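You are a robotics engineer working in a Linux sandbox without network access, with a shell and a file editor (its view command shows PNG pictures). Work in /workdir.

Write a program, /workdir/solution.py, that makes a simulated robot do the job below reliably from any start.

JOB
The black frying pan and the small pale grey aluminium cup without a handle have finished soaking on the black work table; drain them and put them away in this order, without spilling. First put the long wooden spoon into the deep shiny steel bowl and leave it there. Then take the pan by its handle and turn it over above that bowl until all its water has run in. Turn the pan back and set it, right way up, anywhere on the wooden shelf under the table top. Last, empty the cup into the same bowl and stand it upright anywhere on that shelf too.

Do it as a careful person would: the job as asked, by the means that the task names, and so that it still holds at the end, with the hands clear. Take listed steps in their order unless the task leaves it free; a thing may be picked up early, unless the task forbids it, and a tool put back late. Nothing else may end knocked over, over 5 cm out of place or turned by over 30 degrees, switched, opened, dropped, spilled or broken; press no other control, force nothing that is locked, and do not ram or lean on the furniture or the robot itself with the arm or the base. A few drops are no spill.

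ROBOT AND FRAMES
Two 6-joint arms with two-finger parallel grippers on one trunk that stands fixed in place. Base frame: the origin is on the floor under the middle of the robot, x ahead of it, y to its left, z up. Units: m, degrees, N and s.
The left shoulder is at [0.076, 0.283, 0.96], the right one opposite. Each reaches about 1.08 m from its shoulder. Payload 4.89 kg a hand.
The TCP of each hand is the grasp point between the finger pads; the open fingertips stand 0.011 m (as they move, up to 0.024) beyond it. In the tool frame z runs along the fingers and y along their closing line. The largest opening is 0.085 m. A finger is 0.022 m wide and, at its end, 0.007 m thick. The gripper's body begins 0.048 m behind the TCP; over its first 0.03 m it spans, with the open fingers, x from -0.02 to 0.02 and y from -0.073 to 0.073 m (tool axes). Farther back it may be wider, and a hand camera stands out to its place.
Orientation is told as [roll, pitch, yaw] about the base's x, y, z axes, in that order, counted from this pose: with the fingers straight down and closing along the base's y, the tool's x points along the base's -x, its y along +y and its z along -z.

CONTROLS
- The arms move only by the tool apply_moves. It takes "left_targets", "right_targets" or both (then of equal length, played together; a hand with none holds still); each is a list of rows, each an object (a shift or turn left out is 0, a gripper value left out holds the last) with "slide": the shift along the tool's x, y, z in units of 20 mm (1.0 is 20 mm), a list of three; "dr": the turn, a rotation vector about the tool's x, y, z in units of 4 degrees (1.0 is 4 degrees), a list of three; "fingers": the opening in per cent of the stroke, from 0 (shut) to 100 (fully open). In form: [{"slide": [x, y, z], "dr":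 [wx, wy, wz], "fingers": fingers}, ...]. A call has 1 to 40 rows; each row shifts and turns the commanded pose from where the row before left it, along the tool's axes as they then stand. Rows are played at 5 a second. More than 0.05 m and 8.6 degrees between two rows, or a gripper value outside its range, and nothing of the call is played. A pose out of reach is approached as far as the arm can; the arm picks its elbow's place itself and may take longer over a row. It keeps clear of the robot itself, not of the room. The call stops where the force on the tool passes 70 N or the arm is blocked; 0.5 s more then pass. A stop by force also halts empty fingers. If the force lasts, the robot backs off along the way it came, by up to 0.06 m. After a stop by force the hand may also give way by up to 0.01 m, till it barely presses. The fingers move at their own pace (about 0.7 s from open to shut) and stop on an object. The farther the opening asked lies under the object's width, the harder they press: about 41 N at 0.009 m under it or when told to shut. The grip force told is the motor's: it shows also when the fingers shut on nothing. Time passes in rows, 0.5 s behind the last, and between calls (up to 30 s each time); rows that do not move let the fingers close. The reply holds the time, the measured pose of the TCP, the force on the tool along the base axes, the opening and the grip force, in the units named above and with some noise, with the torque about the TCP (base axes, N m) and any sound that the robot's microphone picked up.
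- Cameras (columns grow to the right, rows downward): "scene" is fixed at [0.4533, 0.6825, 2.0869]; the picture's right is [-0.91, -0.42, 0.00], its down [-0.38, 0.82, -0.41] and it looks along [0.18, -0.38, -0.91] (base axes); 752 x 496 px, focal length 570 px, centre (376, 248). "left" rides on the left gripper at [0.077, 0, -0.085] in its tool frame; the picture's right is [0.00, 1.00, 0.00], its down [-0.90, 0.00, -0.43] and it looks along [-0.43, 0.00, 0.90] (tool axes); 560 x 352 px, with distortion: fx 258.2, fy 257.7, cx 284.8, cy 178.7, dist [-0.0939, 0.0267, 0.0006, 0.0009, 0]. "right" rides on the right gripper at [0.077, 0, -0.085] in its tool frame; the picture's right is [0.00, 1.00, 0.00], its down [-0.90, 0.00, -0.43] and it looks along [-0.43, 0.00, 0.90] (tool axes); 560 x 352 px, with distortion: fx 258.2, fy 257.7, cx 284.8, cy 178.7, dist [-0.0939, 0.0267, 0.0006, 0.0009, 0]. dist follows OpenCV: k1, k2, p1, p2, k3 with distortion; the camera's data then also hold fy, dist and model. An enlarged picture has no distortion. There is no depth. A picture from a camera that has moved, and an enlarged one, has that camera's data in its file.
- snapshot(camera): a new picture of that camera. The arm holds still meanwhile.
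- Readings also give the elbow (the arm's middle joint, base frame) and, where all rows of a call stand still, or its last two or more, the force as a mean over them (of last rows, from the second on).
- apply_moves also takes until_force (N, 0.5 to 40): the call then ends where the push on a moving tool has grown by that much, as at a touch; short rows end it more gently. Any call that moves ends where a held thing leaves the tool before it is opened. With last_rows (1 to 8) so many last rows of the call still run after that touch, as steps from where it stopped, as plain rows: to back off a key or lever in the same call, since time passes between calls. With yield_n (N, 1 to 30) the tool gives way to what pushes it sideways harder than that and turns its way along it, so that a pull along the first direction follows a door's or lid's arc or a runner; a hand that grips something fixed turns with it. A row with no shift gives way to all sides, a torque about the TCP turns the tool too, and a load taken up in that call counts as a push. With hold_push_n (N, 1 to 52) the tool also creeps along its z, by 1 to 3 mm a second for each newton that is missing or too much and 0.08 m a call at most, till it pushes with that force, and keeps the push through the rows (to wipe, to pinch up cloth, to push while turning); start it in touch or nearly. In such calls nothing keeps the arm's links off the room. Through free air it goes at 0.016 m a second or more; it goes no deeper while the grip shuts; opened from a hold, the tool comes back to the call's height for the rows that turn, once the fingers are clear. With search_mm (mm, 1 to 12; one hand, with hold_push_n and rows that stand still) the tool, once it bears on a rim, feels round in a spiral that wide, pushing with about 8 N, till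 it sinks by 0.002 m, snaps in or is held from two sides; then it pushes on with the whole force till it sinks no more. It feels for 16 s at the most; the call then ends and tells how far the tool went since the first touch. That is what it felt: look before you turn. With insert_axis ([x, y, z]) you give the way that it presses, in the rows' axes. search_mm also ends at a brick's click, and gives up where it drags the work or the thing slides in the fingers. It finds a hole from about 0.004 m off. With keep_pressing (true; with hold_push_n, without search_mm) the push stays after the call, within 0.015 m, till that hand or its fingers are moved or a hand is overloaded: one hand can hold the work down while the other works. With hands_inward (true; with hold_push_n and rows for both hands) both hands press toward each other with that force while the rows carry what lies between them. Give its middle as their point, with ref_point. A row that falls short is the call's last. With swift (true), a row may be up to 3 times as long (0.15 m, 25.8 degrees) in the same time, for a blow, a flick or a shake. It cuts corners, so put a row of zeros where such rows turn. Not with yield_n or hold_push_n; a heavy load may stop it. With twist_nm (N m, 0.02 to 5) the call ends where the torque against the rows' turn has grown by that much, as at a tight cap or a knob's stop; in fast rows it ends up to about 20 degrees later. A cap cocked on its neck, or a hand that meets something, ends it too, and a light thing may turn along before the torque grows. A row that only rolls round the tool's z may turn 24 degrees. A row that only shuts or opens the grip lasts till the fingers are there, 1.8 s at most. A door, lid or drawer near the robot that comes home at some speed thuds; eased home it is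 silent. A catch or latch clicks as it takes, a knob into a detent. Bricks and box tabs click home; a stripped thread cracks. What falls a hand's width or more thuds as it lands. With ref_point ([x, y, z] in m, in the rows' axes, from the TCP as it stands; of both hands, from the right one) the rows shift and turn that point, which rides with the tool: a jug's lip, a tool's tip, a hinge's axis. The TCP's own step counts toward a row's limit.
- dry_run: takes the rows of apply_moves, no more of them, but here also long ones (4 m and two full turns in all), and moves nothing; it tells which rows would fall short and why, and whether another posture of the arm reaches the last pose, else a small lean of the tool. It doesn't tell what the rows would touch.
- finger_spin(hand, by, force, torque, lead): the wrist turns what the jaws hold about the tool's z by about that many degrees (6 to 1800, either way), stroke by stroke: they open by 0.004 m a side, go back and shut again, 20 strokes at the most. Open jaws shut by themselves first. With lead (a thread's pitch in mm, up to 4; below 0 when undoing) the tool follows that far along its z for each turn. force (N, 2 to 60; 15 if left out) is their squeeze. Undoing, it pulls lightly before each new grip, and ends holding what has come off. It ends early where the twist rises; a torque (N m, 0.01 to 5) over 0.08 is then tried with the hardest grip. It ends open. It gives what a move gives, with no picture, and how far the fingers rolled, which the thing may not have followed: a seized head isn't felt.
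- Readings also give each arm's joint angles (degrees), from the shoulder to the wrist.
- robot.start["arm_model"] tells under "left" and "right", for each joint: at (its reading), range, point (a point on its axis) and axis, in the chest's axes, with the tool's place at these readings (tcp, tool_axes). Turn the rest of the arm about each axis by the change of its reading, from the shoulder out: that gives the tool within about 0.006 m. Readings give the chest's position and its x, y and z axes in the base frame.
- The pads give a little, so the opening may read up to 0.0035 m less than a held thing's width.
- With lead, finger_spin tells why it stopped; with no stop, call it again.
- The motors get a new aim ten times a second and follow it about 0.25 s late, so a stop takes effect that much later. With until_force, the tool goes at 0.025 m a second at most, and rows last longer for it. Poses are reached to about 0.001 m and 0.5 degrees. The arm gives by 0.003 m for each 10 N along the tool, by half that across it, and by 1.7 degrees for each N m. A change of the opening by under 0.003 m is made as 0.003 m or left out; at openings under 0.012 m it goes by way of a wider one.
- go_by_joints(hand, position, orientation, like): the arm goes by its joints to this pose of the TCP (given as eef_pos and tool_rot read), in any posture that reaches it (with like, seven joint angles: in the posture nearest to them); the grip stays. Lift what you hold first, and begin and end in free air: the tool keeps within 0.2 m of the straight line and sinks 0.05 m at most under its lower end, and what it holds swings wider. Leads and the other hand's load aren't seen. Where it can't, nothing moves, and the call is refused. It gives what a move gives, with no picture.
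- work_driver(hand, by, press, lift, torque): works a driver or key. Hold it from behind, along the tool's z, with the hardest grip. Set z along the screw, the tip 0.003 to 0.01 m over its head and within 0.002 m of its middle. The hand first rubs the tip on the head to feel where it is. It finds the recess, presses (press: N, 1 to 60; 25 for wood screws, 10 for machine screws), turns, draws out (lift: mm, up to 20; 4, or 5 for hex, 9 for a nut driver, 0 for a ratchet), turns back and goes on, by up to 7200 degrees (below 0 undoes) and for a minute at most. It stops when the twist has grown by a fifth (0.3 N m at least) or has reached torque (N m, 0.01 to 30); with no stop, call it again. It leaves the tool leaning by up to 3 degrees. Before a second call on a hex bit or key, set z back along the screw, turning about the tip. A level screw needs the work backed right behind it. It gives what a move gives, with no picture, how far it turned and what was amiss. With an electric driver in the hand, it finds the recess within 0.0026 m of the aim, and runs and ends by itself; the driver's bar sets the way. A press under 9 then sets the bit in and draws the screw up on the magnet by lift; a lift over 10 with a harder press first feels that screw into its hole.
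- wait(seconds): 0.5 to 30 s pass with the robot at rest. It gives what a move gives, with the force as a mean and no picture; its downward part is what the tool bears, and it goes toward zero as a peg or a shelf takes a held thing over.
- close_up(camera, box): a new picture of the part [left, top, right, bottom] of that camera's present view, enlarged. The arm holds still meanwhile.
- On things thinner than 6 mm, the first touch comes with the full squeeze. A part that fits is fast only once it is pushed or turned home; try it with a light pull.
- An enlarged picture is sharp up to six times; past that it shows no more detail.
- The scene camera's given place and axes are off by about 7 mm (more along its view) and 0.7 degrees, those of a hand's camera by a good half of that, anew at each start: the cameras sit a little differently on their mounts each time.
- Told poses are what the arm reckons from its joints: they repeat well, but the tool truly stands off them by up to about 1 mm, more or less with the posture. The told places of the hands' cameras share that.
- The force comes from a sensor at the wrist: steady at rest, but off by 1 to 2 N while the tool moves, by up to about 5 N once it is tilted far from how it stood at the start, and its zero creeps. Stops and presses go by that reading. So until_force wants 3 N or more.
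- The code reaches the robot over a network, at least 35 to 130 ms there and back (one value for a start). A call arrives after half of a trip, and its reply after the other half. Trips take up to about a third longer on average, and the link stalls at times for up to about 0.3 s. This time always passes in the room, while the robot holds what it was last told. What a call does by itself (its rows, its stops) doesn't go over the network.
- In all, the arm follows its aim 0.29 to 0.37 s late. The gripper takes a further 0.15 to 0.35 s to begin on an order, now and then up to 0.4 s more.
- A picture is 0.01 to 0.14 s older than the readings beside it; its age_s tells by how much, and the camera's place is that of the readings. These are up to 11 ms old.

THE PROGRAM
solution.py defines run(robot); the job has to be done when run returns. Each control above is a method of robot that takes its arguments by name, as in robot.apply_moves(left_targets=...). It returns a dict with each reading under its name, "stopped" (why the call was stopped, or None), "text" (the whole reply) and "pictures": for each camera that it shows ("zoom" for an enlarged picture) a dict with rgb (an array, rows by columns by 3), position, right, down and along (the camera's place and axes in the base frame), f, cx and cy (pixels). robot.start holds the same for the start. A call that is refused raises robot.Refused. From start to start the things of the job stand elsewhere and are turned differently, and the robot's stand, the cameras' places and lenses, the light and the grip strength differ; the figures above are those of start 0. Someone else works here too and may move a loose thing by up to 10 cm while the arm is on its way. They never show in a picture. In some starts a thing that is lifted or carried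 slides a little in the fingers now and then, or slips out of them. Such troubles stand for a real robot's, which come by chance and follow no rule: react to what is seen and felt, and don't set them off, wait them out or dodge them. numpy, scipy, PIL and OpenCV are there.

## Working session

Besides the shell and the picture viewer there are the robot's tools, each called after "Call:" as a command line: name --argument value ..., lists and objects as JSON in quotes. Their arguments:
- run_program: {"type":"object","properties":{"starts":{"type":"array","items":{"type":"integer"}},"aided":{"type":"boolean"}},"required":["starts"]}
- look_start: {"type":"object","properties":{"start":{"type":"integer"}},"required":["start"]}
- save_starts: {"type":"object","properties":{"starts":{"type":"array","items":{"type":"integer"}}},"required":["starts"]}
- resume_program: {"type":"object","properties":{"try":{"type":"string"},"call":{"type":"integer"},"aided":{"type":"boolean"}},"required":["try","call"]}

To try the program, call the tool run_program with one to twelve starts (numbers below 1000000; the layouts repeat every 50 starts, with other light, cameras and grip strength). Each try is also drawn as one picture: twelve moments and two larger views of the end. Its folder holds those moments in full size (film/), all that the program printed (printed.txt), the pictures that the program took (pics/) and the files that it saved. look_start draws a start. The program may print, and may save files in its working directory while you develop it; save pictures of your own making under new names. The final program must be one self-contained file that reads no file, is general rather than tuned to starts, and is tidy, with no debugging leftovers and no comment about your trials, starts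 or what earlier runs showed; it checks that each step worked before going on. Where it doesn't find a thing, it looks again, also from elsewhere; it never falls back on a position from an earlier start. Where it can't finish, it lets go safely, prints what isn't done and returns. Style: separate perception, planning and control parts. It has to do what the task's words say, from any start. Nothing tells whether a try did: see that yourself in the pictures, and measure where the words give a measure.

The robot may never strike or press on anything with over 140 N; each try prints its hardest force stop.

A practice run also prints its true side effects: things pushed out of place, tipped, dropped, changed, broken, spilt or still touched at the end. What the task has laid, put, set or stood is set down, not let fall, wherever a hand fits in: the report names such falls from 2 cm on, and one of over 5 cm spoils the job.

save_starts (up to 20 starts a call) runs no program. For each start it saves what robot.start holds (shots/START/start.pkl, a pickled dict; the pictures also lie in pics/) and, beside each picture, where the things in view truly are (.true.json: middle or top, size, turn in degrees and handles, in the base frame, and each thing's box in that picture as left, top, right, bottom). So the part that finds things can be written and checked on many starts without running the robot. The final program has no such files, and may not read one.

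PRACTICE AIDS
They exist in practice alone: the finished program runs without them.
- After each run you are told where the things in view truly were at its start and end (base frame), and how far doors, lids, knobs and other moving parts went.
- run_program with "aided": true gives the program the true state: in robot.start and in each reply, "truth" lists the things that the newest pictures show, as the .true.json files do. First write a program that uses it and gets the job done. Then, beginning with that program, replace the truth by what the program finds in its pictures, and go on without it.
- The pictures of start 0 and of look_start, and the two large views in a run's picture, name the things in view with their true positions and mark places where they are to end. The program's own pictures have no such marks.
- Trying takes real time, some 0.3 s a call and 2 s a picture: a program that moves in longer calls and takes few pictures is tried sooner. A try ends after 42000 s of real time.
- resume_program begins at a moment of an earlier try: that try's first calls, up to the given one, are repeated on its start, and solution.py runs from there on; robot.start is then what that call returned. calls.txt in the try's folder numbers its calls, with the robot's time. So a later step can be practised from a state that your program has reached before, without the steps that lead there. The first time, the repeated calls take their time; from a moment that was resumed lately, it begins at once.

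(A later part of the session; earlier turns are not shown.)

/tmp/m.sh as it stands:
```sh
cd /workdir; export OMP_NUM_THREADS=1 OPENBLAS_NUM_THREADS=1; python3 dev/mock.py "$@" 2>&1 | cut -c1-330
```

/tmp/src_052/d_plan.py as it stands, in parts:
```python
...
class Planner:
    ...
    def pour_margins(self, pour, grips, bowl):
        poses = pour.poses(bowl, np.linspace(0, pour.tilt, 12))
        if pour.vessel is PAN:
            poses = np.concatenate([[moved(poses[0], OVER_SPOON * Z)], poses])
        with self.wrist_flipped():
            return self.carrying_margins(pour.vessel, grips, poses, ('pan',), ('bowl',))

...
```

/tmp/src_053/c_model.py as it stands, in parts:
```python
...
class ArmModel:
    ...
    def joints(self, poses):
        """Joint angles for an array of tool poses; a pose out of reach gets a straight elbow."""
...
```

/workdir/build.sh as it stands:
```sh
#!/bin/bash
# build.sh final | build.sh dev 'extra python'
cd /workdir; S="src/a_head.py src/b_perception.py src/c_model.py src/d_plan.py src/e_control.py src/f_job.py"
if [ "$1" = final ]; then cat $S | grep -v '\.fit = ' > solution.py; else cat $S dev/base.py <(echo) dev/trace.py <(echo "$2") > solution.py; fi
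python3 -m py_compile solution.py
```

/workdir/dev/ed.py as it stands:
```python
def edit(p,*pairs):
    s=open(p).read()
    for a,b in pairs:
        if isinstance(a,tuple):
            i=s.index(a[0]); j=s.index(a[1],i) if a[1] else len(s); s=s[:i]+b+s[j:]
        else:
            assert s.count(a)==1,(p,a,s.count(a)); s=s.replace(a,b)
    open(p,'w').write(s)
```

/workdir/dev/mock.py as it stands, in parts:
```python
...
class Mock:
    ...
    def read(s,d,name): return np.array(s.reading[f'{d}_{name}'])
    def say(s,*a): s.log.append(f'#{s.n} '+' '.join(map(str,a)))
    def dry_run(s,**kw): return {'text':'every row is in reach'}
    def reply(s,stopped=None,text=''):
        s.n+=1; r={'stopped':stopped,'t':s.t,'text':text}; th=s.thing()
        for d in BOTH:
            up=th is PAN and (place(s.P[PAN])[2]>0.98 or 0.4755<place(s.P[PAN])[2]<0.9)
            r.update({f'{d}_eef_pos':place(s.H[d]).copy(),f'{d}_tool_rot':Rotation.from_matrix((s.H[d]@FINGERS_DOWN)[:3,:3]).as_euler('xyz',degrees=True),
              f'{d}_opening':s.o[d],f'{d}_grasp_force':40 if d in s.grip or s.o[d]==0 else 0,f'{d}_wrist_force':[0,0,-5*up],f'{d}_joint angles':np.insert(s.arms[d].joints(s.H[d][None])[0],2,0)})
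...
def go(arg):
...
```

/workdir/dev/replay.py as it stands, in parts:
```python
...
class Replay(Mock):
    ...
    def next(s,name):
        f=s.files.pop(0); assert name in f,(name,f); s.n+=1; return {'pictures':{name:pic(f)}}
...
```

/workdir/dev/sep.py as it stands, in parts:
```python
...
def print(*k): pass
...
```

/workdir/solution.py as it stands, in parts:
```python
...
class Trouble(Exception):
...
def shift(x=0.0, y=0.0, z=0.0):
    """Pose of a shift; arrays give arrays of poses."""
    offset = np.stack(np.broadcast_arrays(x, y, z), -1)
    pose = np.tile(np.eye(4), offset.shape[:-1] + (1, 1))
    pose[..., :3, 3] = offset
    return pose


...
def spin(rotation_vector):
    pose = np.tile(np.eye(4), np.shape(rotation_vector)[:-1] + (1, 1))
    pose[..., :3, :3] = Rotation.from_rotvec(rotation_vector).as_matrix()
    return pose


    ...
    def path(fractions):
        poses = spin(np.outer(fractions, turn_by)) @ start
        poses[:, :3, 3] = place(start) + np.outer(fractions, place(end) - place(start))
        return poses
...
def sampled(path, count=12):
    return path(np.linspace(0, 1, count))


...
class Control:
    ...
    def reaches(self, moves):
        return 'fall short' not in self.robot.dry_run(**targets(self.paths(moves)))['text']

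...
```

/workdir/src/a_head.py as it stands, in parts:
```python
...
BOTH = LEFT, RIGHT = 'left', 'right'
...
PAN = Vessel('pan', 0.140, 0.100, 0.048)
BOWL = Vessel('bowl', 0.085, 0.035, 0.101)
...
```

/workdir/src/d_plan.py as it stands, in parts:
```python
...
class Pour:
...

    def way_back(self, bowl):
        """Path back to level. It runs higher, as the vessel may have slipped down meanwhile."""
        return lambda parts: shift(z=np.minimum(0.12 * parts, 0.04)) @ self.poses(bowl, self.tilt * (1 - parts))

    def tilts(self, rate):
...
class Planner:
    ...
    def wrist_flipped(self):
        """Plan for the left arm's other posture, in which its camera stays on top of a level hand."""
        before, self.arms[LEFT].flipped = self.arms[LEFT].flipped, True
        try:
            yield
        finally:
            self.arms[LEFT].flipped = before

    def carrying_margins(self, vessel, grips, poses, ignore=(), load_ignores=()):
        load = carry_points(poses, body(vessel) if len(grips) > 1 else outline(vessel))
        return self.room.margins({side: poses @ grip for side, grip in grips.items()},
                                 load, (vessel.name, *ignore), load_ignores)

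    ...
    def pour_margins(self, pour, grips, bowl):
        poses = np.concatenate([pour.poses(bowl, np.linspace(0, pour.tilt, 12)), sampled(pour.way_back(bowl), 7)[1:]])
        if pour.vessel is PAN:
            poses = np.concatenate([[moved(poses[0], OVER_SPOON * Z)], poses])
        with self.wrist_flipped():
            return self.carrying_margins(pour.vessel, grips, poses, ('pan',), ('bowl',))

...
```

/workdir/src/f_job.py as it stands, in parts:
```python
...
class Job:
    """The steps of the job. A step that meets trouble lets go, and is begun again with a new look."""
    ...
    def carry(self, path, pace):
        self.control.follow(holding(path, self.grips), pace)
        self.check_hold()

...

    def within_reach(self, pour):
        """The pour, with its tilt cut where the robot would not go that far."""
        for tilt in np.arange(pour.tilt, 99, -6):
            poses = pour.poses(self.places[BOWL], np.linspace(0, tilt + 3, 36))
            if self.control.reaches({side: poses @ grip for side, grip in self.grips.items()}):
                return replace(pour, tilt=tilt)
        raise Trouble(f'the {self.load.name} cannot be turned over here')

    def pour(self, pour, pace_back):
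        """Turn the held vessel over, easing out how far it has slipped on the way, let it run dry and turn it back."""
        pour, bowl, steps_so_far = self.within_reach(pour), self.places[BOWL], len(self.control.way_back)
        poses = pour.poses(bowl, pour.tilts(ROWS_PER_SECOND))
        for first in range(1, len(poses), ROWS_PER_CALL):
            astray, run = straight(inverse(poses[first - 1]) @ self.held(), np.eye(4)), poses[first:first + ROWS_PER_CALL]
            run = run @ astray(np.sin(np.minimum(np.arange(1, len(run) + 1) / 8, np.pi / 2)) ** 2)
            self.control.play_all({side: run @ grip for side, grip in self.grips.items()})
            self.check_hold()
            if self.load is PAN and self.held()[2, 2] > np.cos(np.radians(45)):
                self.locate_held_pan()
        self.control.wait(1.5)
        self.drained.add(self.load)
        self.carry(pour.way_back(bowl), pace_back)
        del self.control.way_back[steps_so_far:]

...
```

```bash
cd /workdir; cut -c1-210 runs/055_start45/full.txt
```

```text
   t=4 #3 find_vessel pan ['hand', 'hand'] d0.54 fit0.27 [ 0.731 -0.302  0.976] [1, -2, 0] h9.5 p0.0 r0.0 cpu0.4
   t=4 #3 find_vessel bowl ['hand', 'hand'] d0.51 fit0.14 NONE  cpu0.3
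   t=4 #3 find_vessel cup ['hand', 'hand'] d0.52 fit0.38 [ 0.84  -0.178  1.008] [84, 736, 0] h0.0 p0.0 r0.0 cpu0.2
   t=4 #3 fit_spoon fit0.63 [-1, 0, -1] h-0.2 p-0.0 r0.0 cpu0.4
   t=8 #6 find_vessel bowl ['hand', 'hand'] d0.62 fit0.11 NONE  cpu0.3
   t=8 #6 fit_spoon fit0.58 [5, -3, -1] h1.4 p0.0 r0.0 cpu0.4
   t=13 #9 find_vessel bowl ['hand', 'hand'] d0.51 fit0.38 [ 0.679 -0.609  1.029] [0, 1, 0] h0.0 p0.0 r0.0 cpu0.3
   t=13 #9 fit_spoon fit0.68 [-1, 0, -3] h-0.4 p0.4 r0.0 cpu0.4
   t=13 #9 aim_error 0.25 [-0.25  -0.856  0.5    0.02 ] cpu0.1
   t=17 #13 find_vessel pan ['hand', 'hand'] d0.54 fit0.26 [0.731 0.299 0.976] [1, 599, 0] h-0.9 p0.0 r0.0 cpu0.5
   t=17 #13 find_vessel bowl ['hand', 'hand'] d0.50 fit0.42 [0.678 0.61  1.029] [-1, 1220, 0] h0.0 p0.0 r0.0 cpu0.3
   t=17 #13 find_vessel cup ['hand', 'hand'] d0.52 fit0.45 [0.757 0.914 1.008] [1, 1828, 0] h0.0 p0.0 r0.0 cpu0.2
   t=17 #13 fit_spoon fit0.67 [1, 898, -5] h179.8 p0.0 r0.0 cpu0.5
   t=17 #13 aim_error 0.47 [-0.278  0.858 -0.349  0.016] cpu0.2
   t=23 #15 find_vessel bowl ['scene'] d1.08 fit0.48 [0.678 0.61  1.029] [-1, 1220, 0] h0.0 p0.0 r0.0 cpu0.1
   t=28 #17 find_shelf 0.714 -0.269 0.691 [[[0.84, -0.27], [2.0, 0.15]]] cpu0.0
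   t=28 #17 survey_shelf done
   t=28 #18 find_vessel bowl ['scene'] d1.08 fit0.55 [0.678 0.61  1.029] [-1, 1220, 0] h0.0 p0.0 r0.0 cpu0.1
   t=33 #20 fit_spoon fit0.10 NONE cpu0.1
   t=33 #20 fit_spoon fit0.59 [4, 903, -9] h177.9 p-2.9 r0.0 cpu0.4
   t=33 #20 pan_pour 61 235 285 105
   t=33 #20 choose_pan_grips 0
   t=33 #20 pan_pour 61 235 285 105
   t=40 #22 fit_spoon fit0.67 [0, 901, 0] h179.9 p-0.1 r-0.0 cpu0.0
   t=40 #22 fit_spoon fit0.71 [0, 901, -1] h179.9 p-0.1 r-0.0 cpu0.0
   t=43 #24 fit_spoon fit0.62 [0, 899, 0] h179.8 p0.0 r0.0 cpu0.0
   t=43 #24 fit_spoon fit0.75 [0, 901, -1] h179.8 p0.0 r0.0 cpu0.1
   t=48 #26 take l F[-0.5, -0.3, -0.7] o10.8 g36
   t=51 #27 carry l F[-0.7, -0.1, -1.6] o10.8 g36
   t=57 #29 find_vessel bowl ['scene'] d1.08 fit0.27 [0.678 0.61  1.029] [-1, 1220, 0] h0.0 p0.0 r0.0 cpu0.1
   t=61 #30 carry l F[-0.7, 0.3, -0.5] o10.8 g36
  #31 apply t=64.2 real=9/3.5 | l F[-1.0, 1.4, 0.3] T[-0.15, -0.12, 0.05] o85.2 stopped in row 12 (right hand): the force on the tool changed by as mu
   t=64 #32 find_vessel bowl ['scene'] d1.08 fit0.38 [0.678 0.61  1.029] [-1, 1220, 0] h0.0 p0.0 r0.0 cpu0.1
   t=69 #35 fit_spoon fit0.57 [-7, 1158, 14] h108.7 p4.3 r0.0 cpu0.1
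   t=69 #35 fit_spoon fit0.30 [307, 1548, 3] h-74.6 p41.5 r-0.0 cpu0.3
   t=69 #35 put_spoon_into_bowl done
   t=69 #36 find_vessel bowl ['scene'] d1.08 fit0.41 [0.682 0.613 1.029] [-1, 1225, 0] h0.0 p0.0 r0.0 cpu0.1
   t=73 #38 find_vessel pan ['hand'] d0.35 fit0.40 [0.73  0.301 0.976] [0, 601, 0] h-0.6 p0.0 r0.0 cpu0.1
   t=73 #39 find_vessel bowl ['scene'] d1.08 fit0.50 [0.682 0.613 1.029] [-1, 1225, 0] h0.0 p0.0 r0.0 cpu0.1
   t=73 #40 find_vessel cup ['scene'] d1.18 fit0.55 [0.756 0.915 1.008] [0, 1829, 0] h0.0 p0.0 r0.0 cpu0.1
   t=73 #40 pan_pour 61 235 285 105
   t=73 #40 choose_pan_grips 0
   t=80 #42 find_vessel pan ['hand'] d0.22 fit0.35 [0.729 0.302 0.976] [-1, 602, 0] h-0.3 p0.0 r0.0 cpu0.1
   t=89 #45 take l F[-1.2, -0.2, 0.3] o24.0 g36
   t=129 #50 carry l F[-0.9, -0.7, -0.8] o24.0 g36
   t=136 #54 find_vessel pan ['hand'] d0.35 fit0.38 [0.656 0.168 0.976] [2, 335, 0] h-143.0 p0.0 r0.0 cpu0.1
   t=136 #55 find_vessel bowl ['scene'] d1.08 fit0.49 [0.682 0.612 1.029] [-1, 1224, 0] h0.0 p0.0 r0.0 cpu0.1
   t=136 #56 find_vessel cup ['scene'] d1.18 fit0.55 [0.756 0.915 1.008] [0, 1829, 0] h0.0 p0.0 r0.0 cpu0.1
   t=136 #56 pan_pour 61 235 285 105
   t=136 #56 choose_pan_grips 0
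   t=146 #58 find_vessel pan ['hand'] d0.33 fit0.34 [0.655 0.167 0.976] [1, 334, 0] h-143.3 p0.0 r0.0 cpu0.1
   t=154 #61 take l F[-0.8, -0.3, 1.8] o24.0 g36
   t=187 #65 carry l F[-0.8, -2.0, 0.0] o24.0 g36
   t=194 #69 find_vessel pan ['hand'] d0.37 fit0.41 [0.662 0.233 0.976] [2, 464, 0] h76.8 p0.0 r0.0 cpu0.1
   t=194 #70 find_vessel bowl ['scene'] d1.08 fit0.49 [0.682 0.612 1.029] [-1, 1224, 0] h0.0 p0.0 r0.0 cpu0.1
   t=194 #71 find_vessel cup ['scene'] d1.18 fit0.55 [0.756 0.915 1.008] [0, 1829, 0] h0.0 p0.0 r0.0 cpu0.1
   t=194 #71 pan_pour 61 235 285 105
   t=194 #71 choose_pan_grips 0
   t=194 #71 turn_pan done
   t=214 #76 find_vessel pan ['scene'] d1.16 fit0.47 [0.661 0.229 0.976] [0, 460, 0] h77.2 p0.0 r0.0 cpu0.1
   t=224 #80 take r F[-1.1, -4.1, 4.7] o21.2 g36 | l F[0.4, 0.4, -2.3] o19.6 g36
   t=228 #81 carry r F[-1.5, -5.1, 8.4] o21.2 g36 | l F[-0.2, 1.3, -14.9] o19.6 g36
   t=232 #83 carry r F[-2.0, -5.5, 7.9] o21.2 g36 | l F[-0.1, 1.2, -15.2] o19.6 g36
   t=232 #83 lift_pan done
   t=232 #84 find_vessel bowl ['scene'] d1.08 fit0.49 [0.682 0.612 1.029] [-1, 1224, 0] h0.0 p0.0 r0.0 cpu0.1
   t=232 #84 pan_pour 61 235 285 105
   t=241 #85 carry r F[1.8, 0.6, 9.1] o21.2 g36 | l F[-3.3, -5.2, -15.9] o19.2 g36
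   t=241 #86 find_vessel bowl ['scene'] d1.08 fit0.40 [0.682 0.613 1.029] [-1, 1225, 0] h0.0 p0.0 r0.0 cpu0.1
   t=246 #88 carry r F[-0.1, -0.7, 9.0] o21.2 g36 | l F[-1.5, -3.6, -14.3] o19.2 g36
   t=246 #89 find_vessel bowl ['scene'] d1.08 fit0.41 [0.682 0.613 1.029] [-1, 1225, 0] h0.0 p0.0 r0.0 cpu0.1
   t=246 #91 within_reach 61 235 285 105
   t=266 #95 wait r F[5.0, 1.5, 8.0] o21.2 g36 | l F[-5.2, -5.6, -16.2] o19.2 g36
Trouble: an arm cannot follow its way
  #104 apply t=312.4 real=22/1.1 | l F[-1.4, 5.3, 5.6] T[0.14, 0.27, -0.51] o21.2 stopped in row 3 (right hand): the force on the tool changed by as muc
   t=331 #110 find_vessel bowl ['scene'] d1.08 fit0.46 [0.682 0.612 1.029] [-1, 1224, 0] h0.0 p0.0 r0.0 cpu0.1
   t=334 #112 find_vessel pan ['hand'] d0.37 fit0.36 [0.648 0.256 0.976] [2, 510, 0] h91.4 p0.0 r0.0 cpu0.1
   t=334 #113 find_vessel bowl ['scene'] d1.08 fit0.47 [0.682 0.612 1.029] [-1, 1224, 0] h0.0 p0.0 r0.0 cpu0.1
   t=334 #114 find_vessel cup ['scene'] d1.18 fit0.55 [0.756 0.915 1.008] [0, 1829, 0] h0.0 p0.0 r0.0 cpu0.1
   t=334 #114 pan_pour 61 235 285 105
   t=334 #114 choose_pan_grips 0
   t=334 #114 turn_pan done
   t=354 #119 find_vessel pan ['scene'] d1.15 fit0.46 [0.646 0.251 0.976] [0, 506, 0] h91.6 p0.0 r0.0 cpu0.1
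   t=363 #123 take r F[-1.0, -5.6, 4.3] o21.2 g36 | l F[-0.9, 0.2, -1.8] o19.6 g36
   t=368 #124 carry r F[-1.3, -4.8, 8.2] o21.2 g36 | l F[0.0, 0.6, -14.8] o19.6 g36
   t=371 #126 carry r F[-0.2, -5.0, 7.5] o21.2 g36 | l F[-0.9, 1.4, -13.5] o19.6 g36
   t=371 #126 lift_pan done
   cpu route 2.0
   t=388 #128 carry r F[-0.3, -0.8, 8.0] o21.2 g36 | l F[-1.8, -3.1, -12.7] o19.6 g36
  #129 apply t=392.4 real=78/4.0 | l F[-0.2, 3.9, 5.2] T[0.23, 0.26, -0.41] o21.2 stopped in row 16 (right hand): the force on the tool changed by as mu
   t=394 #130 carry r F[1.2, -2.7, 6.0] o21.2 g36 | l F[-4.8, -2.7, -2.6] o19.6 g36
   t=400 #132 set_pan_down done
   t=403 #134 find_vessel pan ['hand'] d0.54 fit0.34 [0.84  0.309 0.473] [2, 618, 0] h91.3 p0.0 r0.0 cpu0.1
   t=403 #134 drain_and_shelve_pan done
   t=410 #136 find_vessel bowl ['hand'] d0.62 fit0.32 [0.687 0.613 1.029] [4, 1225, 0] h0.0 p0.0 r0.0 cpu0.1
   t=410 #137 find_vessel cup ['scene'] d1.18 fit0.55 [0.756 0.915 1.008] [0, 1829, 0] h0.0 p0.0 r0.0 cpu0.1
   t=418 #139 find_vessel cup ['hand'] d0.23 fit0.47 [0.756 0.914 1.008] [0, 1828, 0] h0.0 p0.0 r0.0 cpu0.1
   t=421 #141 find_vessel cup ['hand'] d0.15 fit0.46 [0.754 0.914 1.008] [-2, 1828, 0] h0.0 p0.0 r0.0 cpu0.1
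   t=427 #143 take l F[-0.5, 0.1, -0.4] o71.6 g36
   t=430 #144 carry l F[0.1, 0.4, -2.5] o70.4 g31
   t=430 #144 lift_cup done
   t=430 #145 cup_grip_now 0.39 [ 4.  1. -4.] cpu0.0
   t=430 #145 cup_pour 90 0.0 0.0 125
   t=439 #146 carry l F[-0.3, 0.3, -1.2] o70.4 g31
   t=439 #147 cup_grip_now 0.43 [ 3.  1. -4.] cpu0.0
   t=439 #148 find_vessel bowl ['hand'] d0.62 fit0.32 [0.688 0.613 1.029] [5, 1225, 0] h0.0 p0.0 r0.0 cpu0.1
   t=441 #149 carry l F[-0.5, 0.4, -1.0] o70.4 g31
   t=441 #150 within_reach 90 0.0 0.0 125
   t=454 #153 wait l F[-0.3, 1.3, -0.9] o69.2 g35
   t=460 #154 carry l F[-0.4, 0.9, -1.4] o68.0 g30
   t=460 #154 pour l F[-0.4, 0.9, -1.4] o68.0 g30
   t=460 #154 drain_cup done
   t=470 #155 carry l F[-0.5, 0.4, -0.6] o68.0 g30
   t=470 #156 cup_grip_now 0.29 [10.  0. -7.] cpu0.0
   t=473 #157 carry l F[-0.4, 0.5, 0.5] o67.2 g34
  #158 apply t=474.9 real=47/2.3 | l F[-1.0, 2.9, 0.1] T[-0.28, -0.1, -0.06] o85.2 stopped in row 8 (right hand): the force on the tool changed by as muc
   t=480 #160 set_cup_down done
   t=480 #161 find_vessel cup ['hand'] d0.19 fit0.37 [0.778 0.509 0.505] [0, 1019, 0] h0.0 p0.0 r0.0 cpu0.1
Done: the spoon is in the bowl, and the pan and the cup stand drained on the shelf.
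real 5265 sim 480
```

View /workdir/runs/055_start45/film.png

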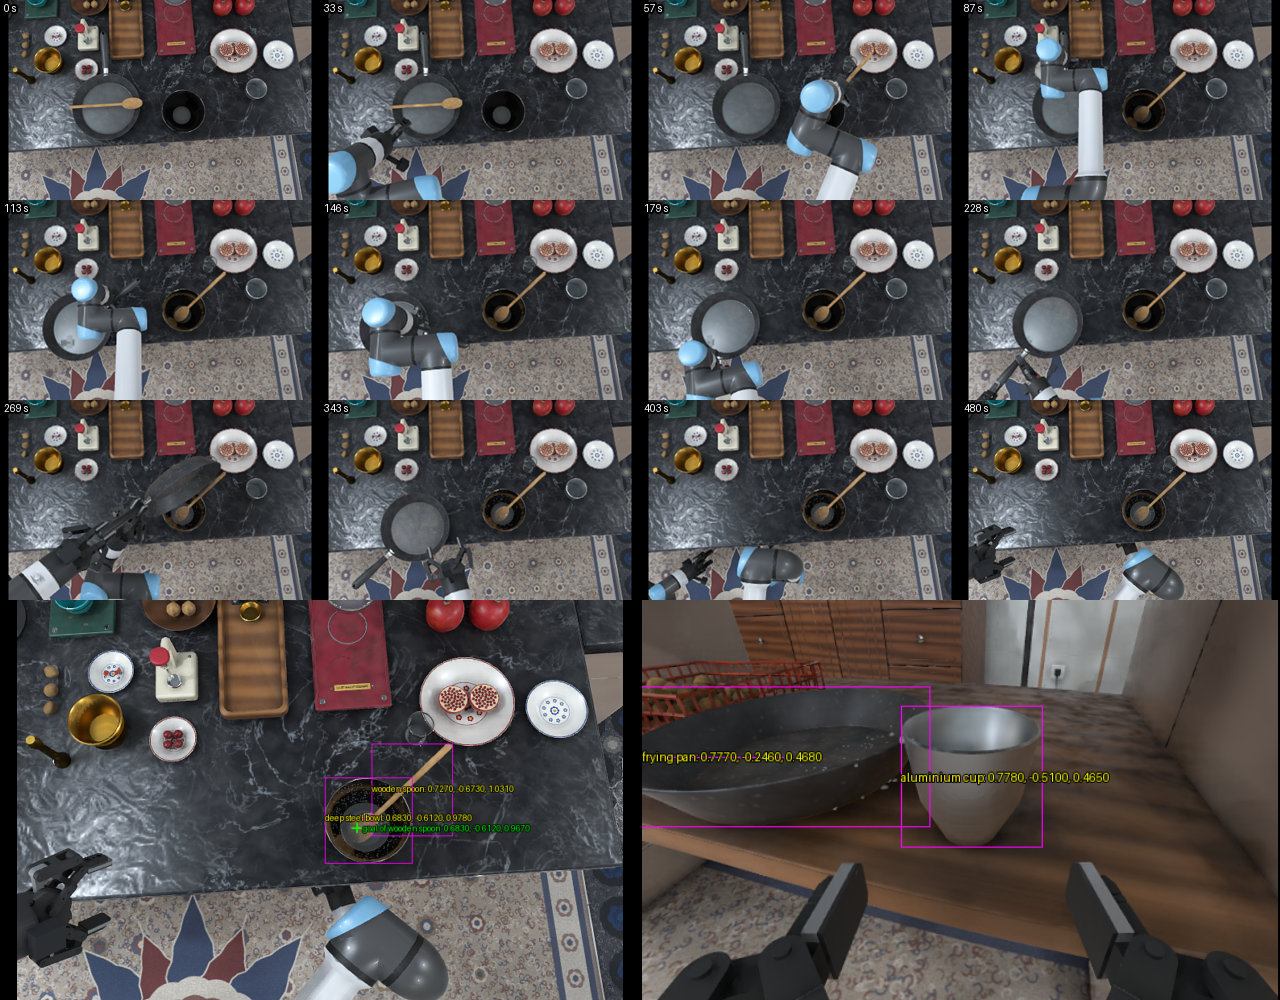

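```bash
cd /workdir; cp -r src /tmp/src_055; sed -n '90,104p' runs/055_start45/calls.txt | cut -c1-330; ls runs/055_start45; cat > /tmp/t3.py <<'E'
import sys; sys.argv=['x']; __name__='m'
exec(open('/workdir/dev/mock.py').read())
def pm(s,pour,pace):
    if s.load is PAN:
        P=s.planner; bowl=s.places[BOWL]; print(pour,file=sys.stderr)
        for name,poses in (('fwd',pour.poses(bowl,np.linspace(pour.tilt+3,pour.tilt*0.5,8))),('back',pour.way_back(bowl)(np.linspace(0,0.5,8)))):
            with P.wrist_flipped():
                Mg=P.carrying_margins(PAN,s.grips,poses,('pan',),('bowl',))
                print(name,{k:(v*1000).round().astype(int).tolist() for k,v in Mg.items() if v.min()<0.035},file=sys.stderr)
                for d in BOTH: print(P.arms[d].joints(poses@s.grips[d]).round().astype(int).T.tolist(),file=sys.stderr)
        raise SystemExit
Job.pour=pm
go((45,'n'))
E
python3 /tmp/t3.py
```

```text
90 246.2 s close_up
91 246.4 s dry_run
92 255.2 s apply_moves
93 255.3 s close_up
94 264.0 s apply_moves
95 266.1 s wait
96 269.3 s apply_moves
97 272.3 s apply_moves
98 281.0 s apply_moves
99 289.8 s apply_moves
100 294.4 s apply_moves
101 303.4 s apply_moves
102 307.0 s apply_moves
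103 311.3 s apply_moves
104 312.4 s apply_moves
calls.txt
film
film.png
full.txt
pics
printed.txt
solution.py
truth.jsonlPour(vessel=Vessel(name='pan', radius=0.14, foot_radius=0.1, height=0.048), lip=61, first=235, last=285, tilt=105)
fwd {('left', 'itself'): [25, 32, 41, 50, 61, 72, 83, 85], ('right', 'joints'): [68, 53, 41, 35, 37, 47, 62, 78]}
[[-3, -3, -4, -5, -6, -7, -8, -9], [8, 5, 4, 2, 1, 1, 0, 0], [117, 116, 116, 115, 115, 116, 117, 117], [115, 102, 91, 81, 74, 68, 63, 58], [-136, -132, -127, -121, -115, -108, -102, -95], [136, 141, 143, 145, 145, 144, 143, 140]]
[[55, 53, 52, 50, 48, 45, 43, 41], [39, 41, 43, 44, 44, 42, 39, 37], [44, 36, 31, 27, 28, 34, 41, 49], [154, 147, 141, 137, 136, 139, 143, 149], [93, 93, 91, 89, 87, 85, 82, 80], [-24, -16, -8, 0, 7, 15, 22, 30]]
back {('left', 'itself'): [28, 35, 43, 52, 63, 73, 83, 85], ('right', 'joints'): [62, 44, 27, 14, 10, 23, 44, 63]}
[[-3, -4, -4, -5, -6, -7, -8, -9], [7, 4, 2, 0, -1, -2, -2, -3], [117, 115, 114, 113, 112, 112, 113, 113], [110, 97, 85, 75, 67, 61, 56, 52], [-135, -131, -126, -120, -114, -108, -101, -95], [138, 142, 144, 145, 145, 144, 143, 140]]
[[54, 53, 51, 49, 47, 45, 43, 41], [40, 42, 45, 48, 48, 45, 41, 38], [41, 32, 24, 17, 15, 22, 32, 41], [151, 143, 135, 130, 127, 130, 136, 142], [93, 92, 91, 89, 87, 84, 82, 80], [-21, -13, -6, 1, 8, 15, 23, 30]]
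```

```bash
cd /workdir; python3 - <<'E'
import sys; sys.path.insert(0,'/workdir/dev')
from ed import edit
edit('/workdir/src/d_plan.py',
('''    def way_back(self, bowl):
        """Path back to level. It runs higher, as the vessel may have slipped down meanwhile."""
        return lambda parts: shift(z=np.minimum(0.12 * parts, 0.04)) @ self.poses(bowl, self.tilt * (1 - parts))
''','''    def way_back(self, bowl, rise):
        """Path back to level. It runs higher, as the vessel may have slipped down meanwhile."""
        return lambda parts: shift(z=rise * np.minimum(3 * parts, 1)) @ self.poses(bowl, self.tilt * (1 - parts))
'''),
('''        poses = np.concatenate([pour.poses(bowl, np.linspace(0, pour.tilt, 12)), sampled(pour.way_back(bowl), 7)[1:]])
''','''        poses = pour.poses(bowl, np.linspace(0, pour.tilt, 12))
'''))
edit('/workdir/src/f_job.py',
('''    def within_reach(self, pour):''','''    def reaches(self, poses):
        """Whether the robot would take what it holds through these poses."""
        return self.control.reaches({side: poses @ grip for side, grip in self.grips.items()})

    def within_reach(self, pour):'''),
('''            poses = pour.poses(self.places[BOWL], np.linspace(0, tilt + 3, 36))
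            if self.control.reaches({side: poses @ grip for side, grip in self.grips.items()}):
''','''            if self.reaches(pour.poses(self.places[BOWL], np.linspace(0, tilt + 3, 36))):
'''),
('''        self.carry(pour.way_back(bowl), pace_back)
''','''        rises = (rise for rise in (0.04, 0.025, 0.01) if self.reaches(sampled(pour.way_back(bowl, rise + 0.005), 37)[1:]))
        self.carry(pour.way_back(bowl, next(rises, 0.0)), pace_back)
'''))
E
./build.sh final; awk 'length>130{print FILENAME": "FNR": "length}' solution.py; grep -n "\.fit\b" solution.py; time timeout 570 /tmp/m.sh v 0-50 > /tmp/mock_all.txt; cut -c1-200 /tmp/mock_all.txt | awk '{print}' | grep -v "G0 ok.*cpu[0-9]* *$"
```

```text
5 G1 ok off0.1 b[0.718 0.118] c[ 0.615 -0.056] t282 cpu31  #11 noroom stand the pan on the shelf 0.006 left/right leg 0.006@0/3
32 G1 ok off0.2 b[0.79  0.226] c[ 0.666 -0.018] t399 cpu51  #11 noroom stand the pan on the shelf -0.013 right/stand -0.013@0/3 | #75 UNREACHABLE right [0.727 0.18  1.431] [[34.0, 46.0, 9.0, 113.0, 93
33 G1 ok off0.1 b[0.77 0.2 ] c[0.624 0.227] t274 cpu31  #11 noroom stand the pan on the shelf 0.006 left/right leg 0.006@0/3
45 G0 ok off-0.8 b[0.679 0.19 ] c[ 0.756 -0.114] mirrored t437 cpu33  #9 Trouble: not all things are to be seen | #122 UNREACHABLE right [0.588 0.361 1.416] [[47.0, 53.0, 5.0, 122.0, 83.0, 0.0], [46.0
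50 of 50
real	9m22.963s
user	18m18.157s
sys	0m0.830s
```

```bash
cd /workdir; python3 - <<'E'
import sys; sys.path.insert(0,'/workdir/dev')
from ed import edit
edit('/workdir/dev/mock.py',
("    def dry_run(s,**kw): return {'text':'every row is in reach'}",
"""    def dry_run(s,**kw):
        for k,rows in kw.items():
            d=k.split('_')[0]; H=[s.H[d]]; assert len(rows)<=40
            for r in rows: H.append(H[-1]@shift(*np.array(r['slide'])*0.02)@spin(np.radians(np.array(r['dr'])*4)))
            if s.arms[d].joints(np.array(H))[:,2].min()<12: s.say('dry short'); return {'text':'rows fall short'}
        return {'text':'every row is in reach'}"""))
E
/tmp/m.sh v 32 45; ./build.sh final; grep -c . solution.py; cp -r src /tmp/src_056; ls runs | sed 's/.*start//' | sort -n | uniq | tr '\n' ' '
```

```text
32 G1 ok off0.2 b[0.79  0.226] c[ 0.666 -0.018] t282 cpu38  #11 noroom stand the pan on the shelf -0.013 right/stand -0.013@0/3 | #75 dry short
45 G0 ok off-0.8 b[0.679 0.19 ] c[ 0.756 -0.114] mirrored t342 cpu27  #9 Trouble: not all things are to be seen | #122 dry short
2 of 2
1533
0 1 2 3 4 5 7 10 12 16 21 26 32 33 36 39 40 41 42 43 44 45 46 47 48 49 50 53 60 63 71 76 79 82 83 85 87 100 101 103 105 108 110 113 117 121 122 129 132 133 135 150 152 200 204 255 308 359 412 469 525 586 634 677 1000 1056 1107 1161 1214 1267 1320 1373 1428 1481 1538 1589 
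```

Call:
run_program --starts '[1640,1693,1745,1782,1823,1855,1908,1963,2018,2074,2129,2187]'

```text
start 1640: the program ran to its end; ended at 324 s after 120 calls; force stops 0; side effects: none; picture: runs/056_start1640/film.png
truly, at the start (base frame, m): wooden spoon middle [0.731, 0.5, 0.984], turned -90.0 degrees; deep steel bowl middle [0.672, 0.227, 0.978], turned 88.0 degrees; frying pan middle [0.818, 0.5, 0.971], turned 0.0 degrees; aluminium cup middle [0.611, -0.14, 0.968], turned -117.0 degrees
truly, at the end (base frame, m): wooden spoon middle [0.724, 0.286, 1.031], turned -131.0 degrees; deep steel bowl middle [0.676, 0.229, 0.978], turned 94.0 degrees; frying pan middle [0.791, 0.2, 0.468], turned -142.0 degrees; work table shelf top [1.0, 0.59, 0.425], turned -90.0 degrees; aluminium cup middle [0.786, 0.458, 0.465], turned -123.0 degrees; walnut middle [0.945, 0.777, 0.445], turned 147.0 degrees; walnut middle [0.976, 0.782, 0.445], turned 81.0 degrees; walnut middle [0.999, 0.763, 0.445], turned 63.0 degrees; red basket middle [0.97, 0.83, 0.46], turned -90.0 degrees
truly, parts that move: cherry stoner plunger slides from 0 (shut) to 22 (open) mm: -0 at the start, -0 to -0 on the way, -0 at the end; nutcracker lever turns from 0 (shut) to 80 (open) degrees: 0 at the start, 0 to 0 on the way, 0 at the end
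Done: the spoon is in the bowl, and the pan and the cup stand drained on the shelf.

start 1693: the program ran to its end; ended at 326 s after 120 calls; force stops 0; side effects: none; picture: runs/056_start1693/film.png
truly, at the start (base frame, m): wooden spoon middle [0.731, 0.5, 0.984], turned -90.0 degrees; deep steel bowl middle [0.695, 0.224, 0.978], turned 0.0 degrees; frying pan middle [0.818, 0.5, 0.971], turned 0.0 degrees; aluminium cup middle [0.724, -0.027, 0.968], turned -159.0 degrees
truly, at the end (base frame, m): wooden spoon middle [0.746, 0.279, 1.031], turned -133.0 degrees; deep steel bowl middle [0.696, 0.225, 0.978], turned 2.0 degrees; frying pan middle [0.795, 0.193, 0.468], turned -144.0 degrees; work table shelf top [1.0, 0.59, 0.425], turned -90.0 degrees; aluminium cup middle [0.792, 0.469, 0.465], turned -158.0 degrees; walnut middle [0.904, 0.786, 0.445], turned 97.0 degrees; walnut middle [0.945, 0.777, 0.445], turned 147.0 degrees; walnut middle [0.93, 0.804, 0.445], turned 177.0 degrees; walnut middle [0.908, 0.829, 0.445], turned 172.0 degrees; walnut middle [0.976, 0.782, 0.445], turned 81.0 degrees; walnut middle [0.999, 0.763, 0.445], turned 63.0 degrees; walnut middle [0.967, 0.809, 0.459], turned 164.0 degrees
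truly, parts that move: cherry stoner plunger slides from 0 (shut) to 22 (open) mm: -0 at the start, -0 to -0 on the way, -0 at the end; nutcracker lever turns from 0 (shut) to 80 (open) degrees: 0 at the start, 0 to 0 on the way, 0 at the end
The shelf has taken the pan over, but the pan is not to be seen
Done: the spoon is in the bowl, and the pan and the cup stand drained on the shelf.

start 1745: the program ran to its end; ended at 388 s after 138 calls; force stops 0; side effects: none; picture: runs/056_start1745/film.png
truly, at the start (base frame, m): wooden spoon middle [0.731, -0.3, 0.984], turned -90.0 degrees; deep steel bowl middle [0.679, -0.61, 0.978], turned 178.0 degrees; frying pan middle [0.818, -0.3, 0.971], turned 0.0 degrees; aluminium cup middle [0.756, -0.914, 0.968], turned 102.0 degrees
truly, at the end (base frame, m): wooden spoon middle [0.729, -0.67, 1.031], turned 128.0 degrees; deep steel bowl middle [0.682, -0.612, 0.978], turned 174.0 degrees; frying pan middle [0.779, -0.247, 0.468], turned 133.0 degrees; aluminium cup middle [0.786, -0.511, 0.465], turned 127.0 degrees
truly, parts that move: cherry stoner plunger slides from 0 (shut) to 22 (open) mm: -0 at the start, -0 to -0 on the way, -0 at the end
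Done: the spoon is in the bowl, and the pan and the cup stand drained on the shelf.

start 1782: the program ran to its end; ended at 348 s after 120 calls; force stops 0; side effects: none; picture: runs/056_start1782/film.png
truly, at the start (base frame, m): wooden spoon middle [0.731, 0.7, 0.984], turned -90.0 degrees; deep steel bowl middle [0.79, 0.426, 0.978], turned 76.0 degrees; frying pan middle [0.818, 0.7, 0.971], turned 0.0 degrees; aluminium cup middle [0.666, 0.182, 0.968], turned 175.0 degrees
truly, at the end (base frame, m): wooden spoon middle [0.835, 0.482, 1.035], turned -130.0 degrees; deep steel bowl middle [0.79, 0.425, 0.978], turned 77.0 degrees; frying pan middle [0.777, 0.421, 0.468], turned -139.0 degrees; work table shelf top [1.0, 0.79, 0.425], turned -90.0 degrees; aluminium cup middle [0.775, 0.681, 0.465], turned 161.0 degrees; walnut middle [0.905, 0.986, 0.445], turned 97.0 degrees; walnut middle [0.945, 0.977, 0.445], turned 147.0 degrees; walnut middle [0.93, 1.004, 0.445], turned 177.0 degrees; walnut middle [0.908, 1.029, 0.445], turned 172.0 degrees; walnut middle [0.976, 0.982, 0.445], turned 81.0 degrees; walnut middle [0.999, 0.963, 0.445], turned 63.0 degrees; walnut middle [0.967, 1.009, 0.459], turned 164.0 degrees; walnut middle [0.948, 1.032, 0.445], turned -46.0 degrees; walnut middle [0.925, 1.05, 0.462], turned -130.0 degrees; walnut middle [0.905, 1.067, 0.445], turned -91.0 degrees
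truly, parts that move: cherry stoner plunger slides from 0 (shut) to 22 (open) mm: -0 at the start, -0 to -0 on the way, -0 at the end; press lever turns from 0 (shut) to 62 (open) degrees: 0 at the start, 0 to 0 on the way, 0 at the end; nutcracker lever turns from 0 (shut) to 80 (open) degrees: 0 at the start, 0 to 0 on the way, 0 at the end
Done: the spoon is in the bowl, and the pan and the cup stand drained on the shelf.

start 1823: the program ran to its end; ended at 347 s after 124 calls; force stops 0; side effects: none; picture: runs/056_start1823/film.png
truly, at the start (base frame, m): wooden spoon middle [0.731, 0.5, 0.984], turned -90.0 degrees; deep steel bowl middle [0.664, 0.209, 0.978], turned -42.0 degrees; frying pan middle [0.818, 0.5, 0.971], turned 0.0 degrees; aluminium cup middle [0.734, -0.171, 0.968], turned -47.0 degrees
truly, at the end (base frame, m): wooden spoon middle [0.714, 0.264, 1.031], turned -133.0 degrees; deep steel bowl middle [0.664, 0.209, 0.978], turned -43.0 degrees; frying pan middle [0.798, 0.202, 0.468], turned -139.0 degrees; work table shelf top [1.0, 0.59, 0.425], turned -90.0 degrees; aluminium cup middle [0.79, 0.465, 0.465], turned -44.0 degrees; walnut middle [0.945, 0.778, 0.445], turned 147.0 degrees; walnut middle [0.976, 0.783, 0.445], turned 81.0 degrees; walnut middle [0.999, 0.763, 0.445], turned 63.0 degrees; red basket middle [0.97, 0.83, 0.46], turned -90.0 degrees
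truly, parts that move: cherry stoner plunger slides from 0 (shut) to 22 (open) mm: -0 at the start, -0 to -0 on the way, -0 at the end; nutcracker lever turns from 0 (shut) to 80 (open) degrees: 0 at the start, 0 to 0 on the way, 0 at the end
Done: the spoon is in the bowl, and the pan and the cup stand drained on the shelf.

start 1855: the program ran to its end; ended at 340 s after 119 calls; force stops 0; side effects: none; picture: runs/056_start1855/film.png
truly, at the start (base frame, m): wooden spoon middle [0.731, 0.6, 0.984], turned -90.0 degrees; deep steel bowl middle [0.718, 0.218, 0.978], turned 104.0 degrees; frying pan middle [0.818, 0.6, 0.971], turned 0.0 degrees; aluminium cup middle [0.615, 0.044, 0.968], turned -175.0 degrees
truly, at the end (base frame, m): wooden spoon middle [0.765, 0.273, 1.033], turned -129.0 degrees; deep steel bowl middle [0.717, 0.217, 0.978], turned 104.0 degrees; frying pan middle [0.773, 0.327, 0.468], turned -145.0 degrees; work table shelf top [1.0, 0.69, 0.425], turned -90.0 degrees; aluminium cup middle [0.789, 0.57, 0.465], turned -178.0 degrees; walnut middle [0.945, 0.878, 0.445], turned 147.0 degrees; walnut middle [0.976, 0.883, 0.445], turned 81.0 degrees; walnut middle [0.999, 0.863, 0.445], turned 63.0 degrees; red basket middle [0.97, 0.93, 0.46], turned -90.0 degrees; walnut middle [1.013, 0.905, 0.445], turned 45.0 degrees
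truly, parts that move: cherry stoner plunger slides from 0 (shut) to 22 (open) mm: -0 at the start, -0 to -0 on the way, -0 at the end; press lever turns from 0 (shut) to 62 (open) degrees: 0 at the start, 0 to 0 on the way, 0 at the end; nutcracker lever turns from 0 (shut) to 80 (open) degrees: 0 at the start, 0 to 0 on the way, 0 at the end
Done: the spoon is in the bowl, and the pan and the cup stand drained on the shelf.

start 1908: the program ran to its end; ended at 336 s after 120 calls; force stops 0; side effects: none; picture: runs/056_start1908/film.png
truly, at the start (base frame, m): wooden spoon middle [0.731, 0.5, 0.984], turned -90.0 degrees; deep steel bowl middle [0.644, 0.202, 0.978], turned 170.0 degrees; frying pan middle [0.818, 0.5, 0.971], turned 0.0 degrees; aluminium cup middle [0.68, -0.151, 0.968], turned 76.0 degrees
truly, at the end (base frame, m): wooden spoon middle [0.705, 0.247, 1.031], turned -145.0 degrees; deep steel bowl middle [0.644, 0.204, 0.978], turned 170.0 degrees; frying pan middle [0.778, 0.209, 0.468], turned -135.0 degrees; work table shelf top [1.0, 0.59, 0.425], turned -90.0 degrees; aluminium cup middle [0.779, 0.471, 0.465], turned 71.0 degrees; walnut middle [0.945, 0.778, 0.445], turned 147.0 degrees; walnut middle [0.976, 0.783, 0.445], turned 81.0 degrees; walnut middle [0.999, 0.763, 0.445], turned 63.0 degrees; red basket middle [0.97, 0.83, 0.46], turned -90.0 degrees
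truly, parts that move: cherry stoner plunger slides from 0 (shut) to 22 (open) mm: -0 at the start, -0 to -0 on the way, -0 at the end; nutcracker lever turns from 0 (shut) to 80 (open) degrees: 0 at the start, 0 to 0 on the way, 0 at the end
Done: the spoon is in the bowl, and the pan and the cup stand drained on the shelf.

start 1963: the program ran to its end; ended at 337 s after 120 calls; force stops 0; side effects: none; picture: runs/056_start1963/film.png
truly, at the start (base frame, m): wooden spoon middle [0.731, 0.5, 0.984], turned -90.0 degrees; deep steel bowl middle [0.749, 0.221, 0.978], turned -164.0 degrees; frying pan middle [0.818, 0.5, 0.971], turned 0.0 degrees; aluminium cup middle [0.761, 0.004, 0.968], turned -74.0 degrees
truly, at the end (base frame, m): wooden spoon middle [0.796, 0.279, 1.034], turned -130.0 degrees; deep steel bowl middle [0.75, 0.222, 0.978], turned -165.0 degrees; frying pan middle [0.776, 0.216, 0.468], turned -134.0 degrees; work table shelf top [1.0, 0.59, 0.425], turned -90.0 degrees; aluminium cup middle [0.78, 0.477, 0.465], turned -88.0 degrees; walnut middle [0.904, 0.786, 0.445], turned 97.0 degrees; walnut middle [0.945, 0.777, 0.445], turned 147.0 degrees; walnut middle [0.976, 0.782, 0.445], turned 81.0 degrees; walnut middle [0.999, 0.763, 0.445], turned 63.0 degrees; walnut middle [0.967, 0.809, 0.459], turned 164.0 degrees; red basket middle [0.97, 0.83, 0.46], turned -90.0 degrees; walnut middle [1.013, 0.805, 0.445], turned 45.0 degrees
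truly, parts that move: cherry stoner plunger slides from 0 (shut) to 22 (open) mm: -0 at the start, -0 to -0 on the way, -0 at the end; press lever turns from 0 (shut) to 62 (open) degrees: 0 at the start, 0 to 0 on the way, 0 at the end; nutcracker lever turns from 0 (shut) to 80 (open) degrees: 0 at the start, 0 to 0 on the way, 0 at the end
Done: the spoon is in the bowl, and the pan and the cup stand drained on the shelf.

start 2018: the program ran to its end; ended at 328 s after 118 calls; force stops 0; side effects: none; picture: runs/056_start2018/film.png
truly, at the start (base frame, m): wooden spoon middle [0.731, 0.5, 0.984], turned -90.0 degrees; deep steel bowl middle [0.681, 0.165, 0.978], turned -64.0 degrees; frying pan middle [0.818, 0.5, 0.971], turned 0.0 degrees; aluminium cup middle [0.71, -0.132, 0.968], turned -2.0 degrees
truly, at the end (base frame, m): wooden spoon middle [0.727, 0.219, 1.035], turned -130.0 degrees; deep steel bowl middle [0.681, 0.164, 0.978], turned -64.0 degrees; frying pan middle [0.774, 0.212, 0.468], turned -137.0 degrees; work table shelf top [1.0, 0.59, 0.425], turned -90.0 degrees; aluminium cup middle [0.776, 0.471, 0.465], turned -2.0 degrees; walnut middle [0.945, 0.777, 0.445], turned 147.0 degrees; walnut middle [0.976, 0.782, 0.445], turned 81.0 degrees; walnut middle [0.999, 0.763, 0.445], turned 63.0 degrees; red basket middle [0.97, 0.83, 0.46], turned -90.0 degrees
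truly, parts that move: cherry stoner plunger slides from 0 (shut) to 22 (open) mm: -0 at the start, -0 to -0 on the way, -0 at the end; nutcracker lever turns from 0 (shut) to 80 (open) degrees: 0 at the start, 0 to 0 on the way, 0 at the end
Done: the spoon is in the bowl, and the pan and the cup stand drained on the shelf.

start 2074: the program ran to its end; ended at 351 s after 121 calls; force stops 0; side effects: none; picture: runs/056_start2074/film.png
truly, at the start (base frame, m): wooden spoon middle [0.731, 0.5, 0.984], turned -90.0 degrees; deep steel bowl middle [0.689, 0.201, 0.978], turned 149.0 degrees; frying pan middle [0.818, 0.5, 0.971], turned 0.0 degrees; aluminium cup middle [0.751, -0.034, 0.968], turned -164.0 degrees
truly, at the end (base frame, m): wooden spoon middle [0.731, 0.262, 1.033], turned -126.0 degrees; deep steel bowl middle [0.689, 0.201, 0.978], turned 151.0 degrees; frying pan middle [0.775, 0.203, 0.468], turned -139.0 degrees; work table shelf top [1.0, 0.59, 0.425], turned -90.0 degrees; aluminium cup middle [0.775, 0.467, 0.465], turned -179.0 degrees; walnut middle [0.945, 0.778, 0.445], turned 147.0 degrees; walnut middle [0.976, 0.783, 0.445], turned 81.0 degrees; walnut middle [0.999, 0.763, 0.445], turned 63.0 degrees; red basket middle [0.97, 0.83, 0.46], turned -90.0 degrees
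truly, parts that move: cherry stoner plunger slides from 0 (shut) to 22 (open) mm: -0 at the start, -0 to -0 on the way, -0 at the end; nutcracker lever turns from 0 (shut) to 80 (open) degrees: 0 at the start, 0 to 0 on the way, 0 at the end
Done: the spoon is in the bowl, and the pan and the cup stand drained on the shelf.

start 2129: the program ran to its end; ended at 329 s after 120 calls; force stops 0; side effects: none; picture: runs/056_start2129/film.png
truly, at the start (base frame, m): wooden spoon middle [0.731, 0.5, 0.984], turned -90.0 degrees; deep steel bowl middle [0.656, 0.235, 0.978], turned -1.0 degrees; frying pan middle [0.818, 0.5, 0.971], turned 0.0 degrees; aluminium cup middle [0.742, 0.073, 0.968], turned 21.0 degrees
truly, at the end (base frame, m): wooden spoon middle [0.705, 0.289, 1.032], turned -133.0 degrees; deep steel bowl middle [0.656, 0.234, 0.978], turned -1.0 degrees; frying pan middle [0.782, 0.202, 0.468], turned -141.0 degrees; work table shelf top [1.0, 0.59, 0.425], turned -90.0 degrees; aluminium cup middle [0.781, 0.467, 0.465], turned -2.0 degrees; walnut middle [0.945, 0.777, 0.445], turned 147.0 degrees; walnut middle [0.976, 0.782, 0.445], turned 81.0 degrees; walnut middle [0.999, 0.763, 0.445], turned 63.0 degrees; red basket middle [0.97, 0.83, 0.46], turned -90.0 degrees
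truly, parts that move: cherry stoner plunger slides from 0 (shut) to 22 (open) mm: -0 at the start, -0 to -0 on the way, -0 at the end; nutcracker lever turns from 0 (shut) to 80 (open) degrees: 0 at the start, 0 to 0 on the way, 0 at the end
Done: the spoon is in the bowl, and the pan and the cup stand drained on the shelf.

start 2187: the program ran to its end; ended at 341 s after 119 calls; force stops 0; side effects: none; picture: runs/056_start2187/film.png
truly, at the start (base frame, m): wooden spoon middle [0.731, 0.5, 0.984], turned -90.0 degrees; deep steel bowl middle [0.808, 0.212, 0.978], turned -14.0 degrees; frying pan middle [0.818, 0.5, 0.971], turned 0.0 degrees; aluminium cup middle [0.632, 0.033, 0.968], turned 40.0 degrees
truly, at the end (base frame, m): wooden spoon middle [0.855, 0.267, 1.035], turned -129.0 degrees; deep steel bowl middle [0.808, 0.211, 0.978], turned -14.0 degrees; frying pan middle [0.785, 0.202, 0.468], turned -135.0 degrees; work table shelf top [1.0, 0.59, 0.425], turned -90.0 degrees; aluminium cup middle [0.789, 0.459, 0.465], turned 36.0 degrees; walnut middle [0.945, 0.777, 0.445], turned 147.0 degrees; walnut middle [0.976, 0.782, 0.445], turned 81.0 degrees; walnut middle [0.999, 0.763, 0.445], turned 63.0 degrees; red basket middle [0.97, 0.83, 0.46], turned -90.0 degrees
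truly, parts that move: cherry stoner plunger slides from 0 (shut) to 22 (open) mm: -0 at the start, -0 to -0 on the way, -0 at the end; press lever turns from 0 (shut) to 62 (open) degrees: 0 at the start, 0 to 0 on the way, 0 at the end; nutcracker lever turns from 0 (shut) to 80 (open) degrees: 0 at the start, 0 to 0 on the way, 0 at the end
Done: the spoon is in the bowl, and the pan and the cup stand drained on the shelf.
```

```bash
cd /workdir; ls runs/056_start1640/film; python3 - <<'E'
from PIL import Image, ImageDraw
import glob
fs=sorted(glob.glob('runs/056_start*/film.png'))
for part in range(2):
    out=Image.new('RGB',(2*960,3*300))
    for i,f in enumerate(fs[part*6:part*6+6]):
        im=Image.open(f).convert('RGB'); im=im.crop((0,600,1280,1000)).resize((960,300))
        ImageDraw.Draw(im).text((5,5),f.split('/')[1],fill=(255,255,0))
        out.paste(im,((i%2)*960,(i//2)*300))
    out.save(f'v/end056_{part}.jpg',quality=90)
E
cmp solution.py runs/056_start1640/solution.py && echo same; cat runs/056_start*/printed.txt | sort | uniq -c
```

```text
00_0s.png
01_23s.png
02_43s.png
03_65s.png
04_89s.png
05_113s.png
06_129s.png
07_162s.png
08_195s.png
09_235s.png
10_280s.png
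11_324s.png
same
     12 Done: the spoon is in the bowl, and the pan and the cup stand drained on the shelf.
      1 The shelf has taken the pan over, but the pan is not to be seen
```

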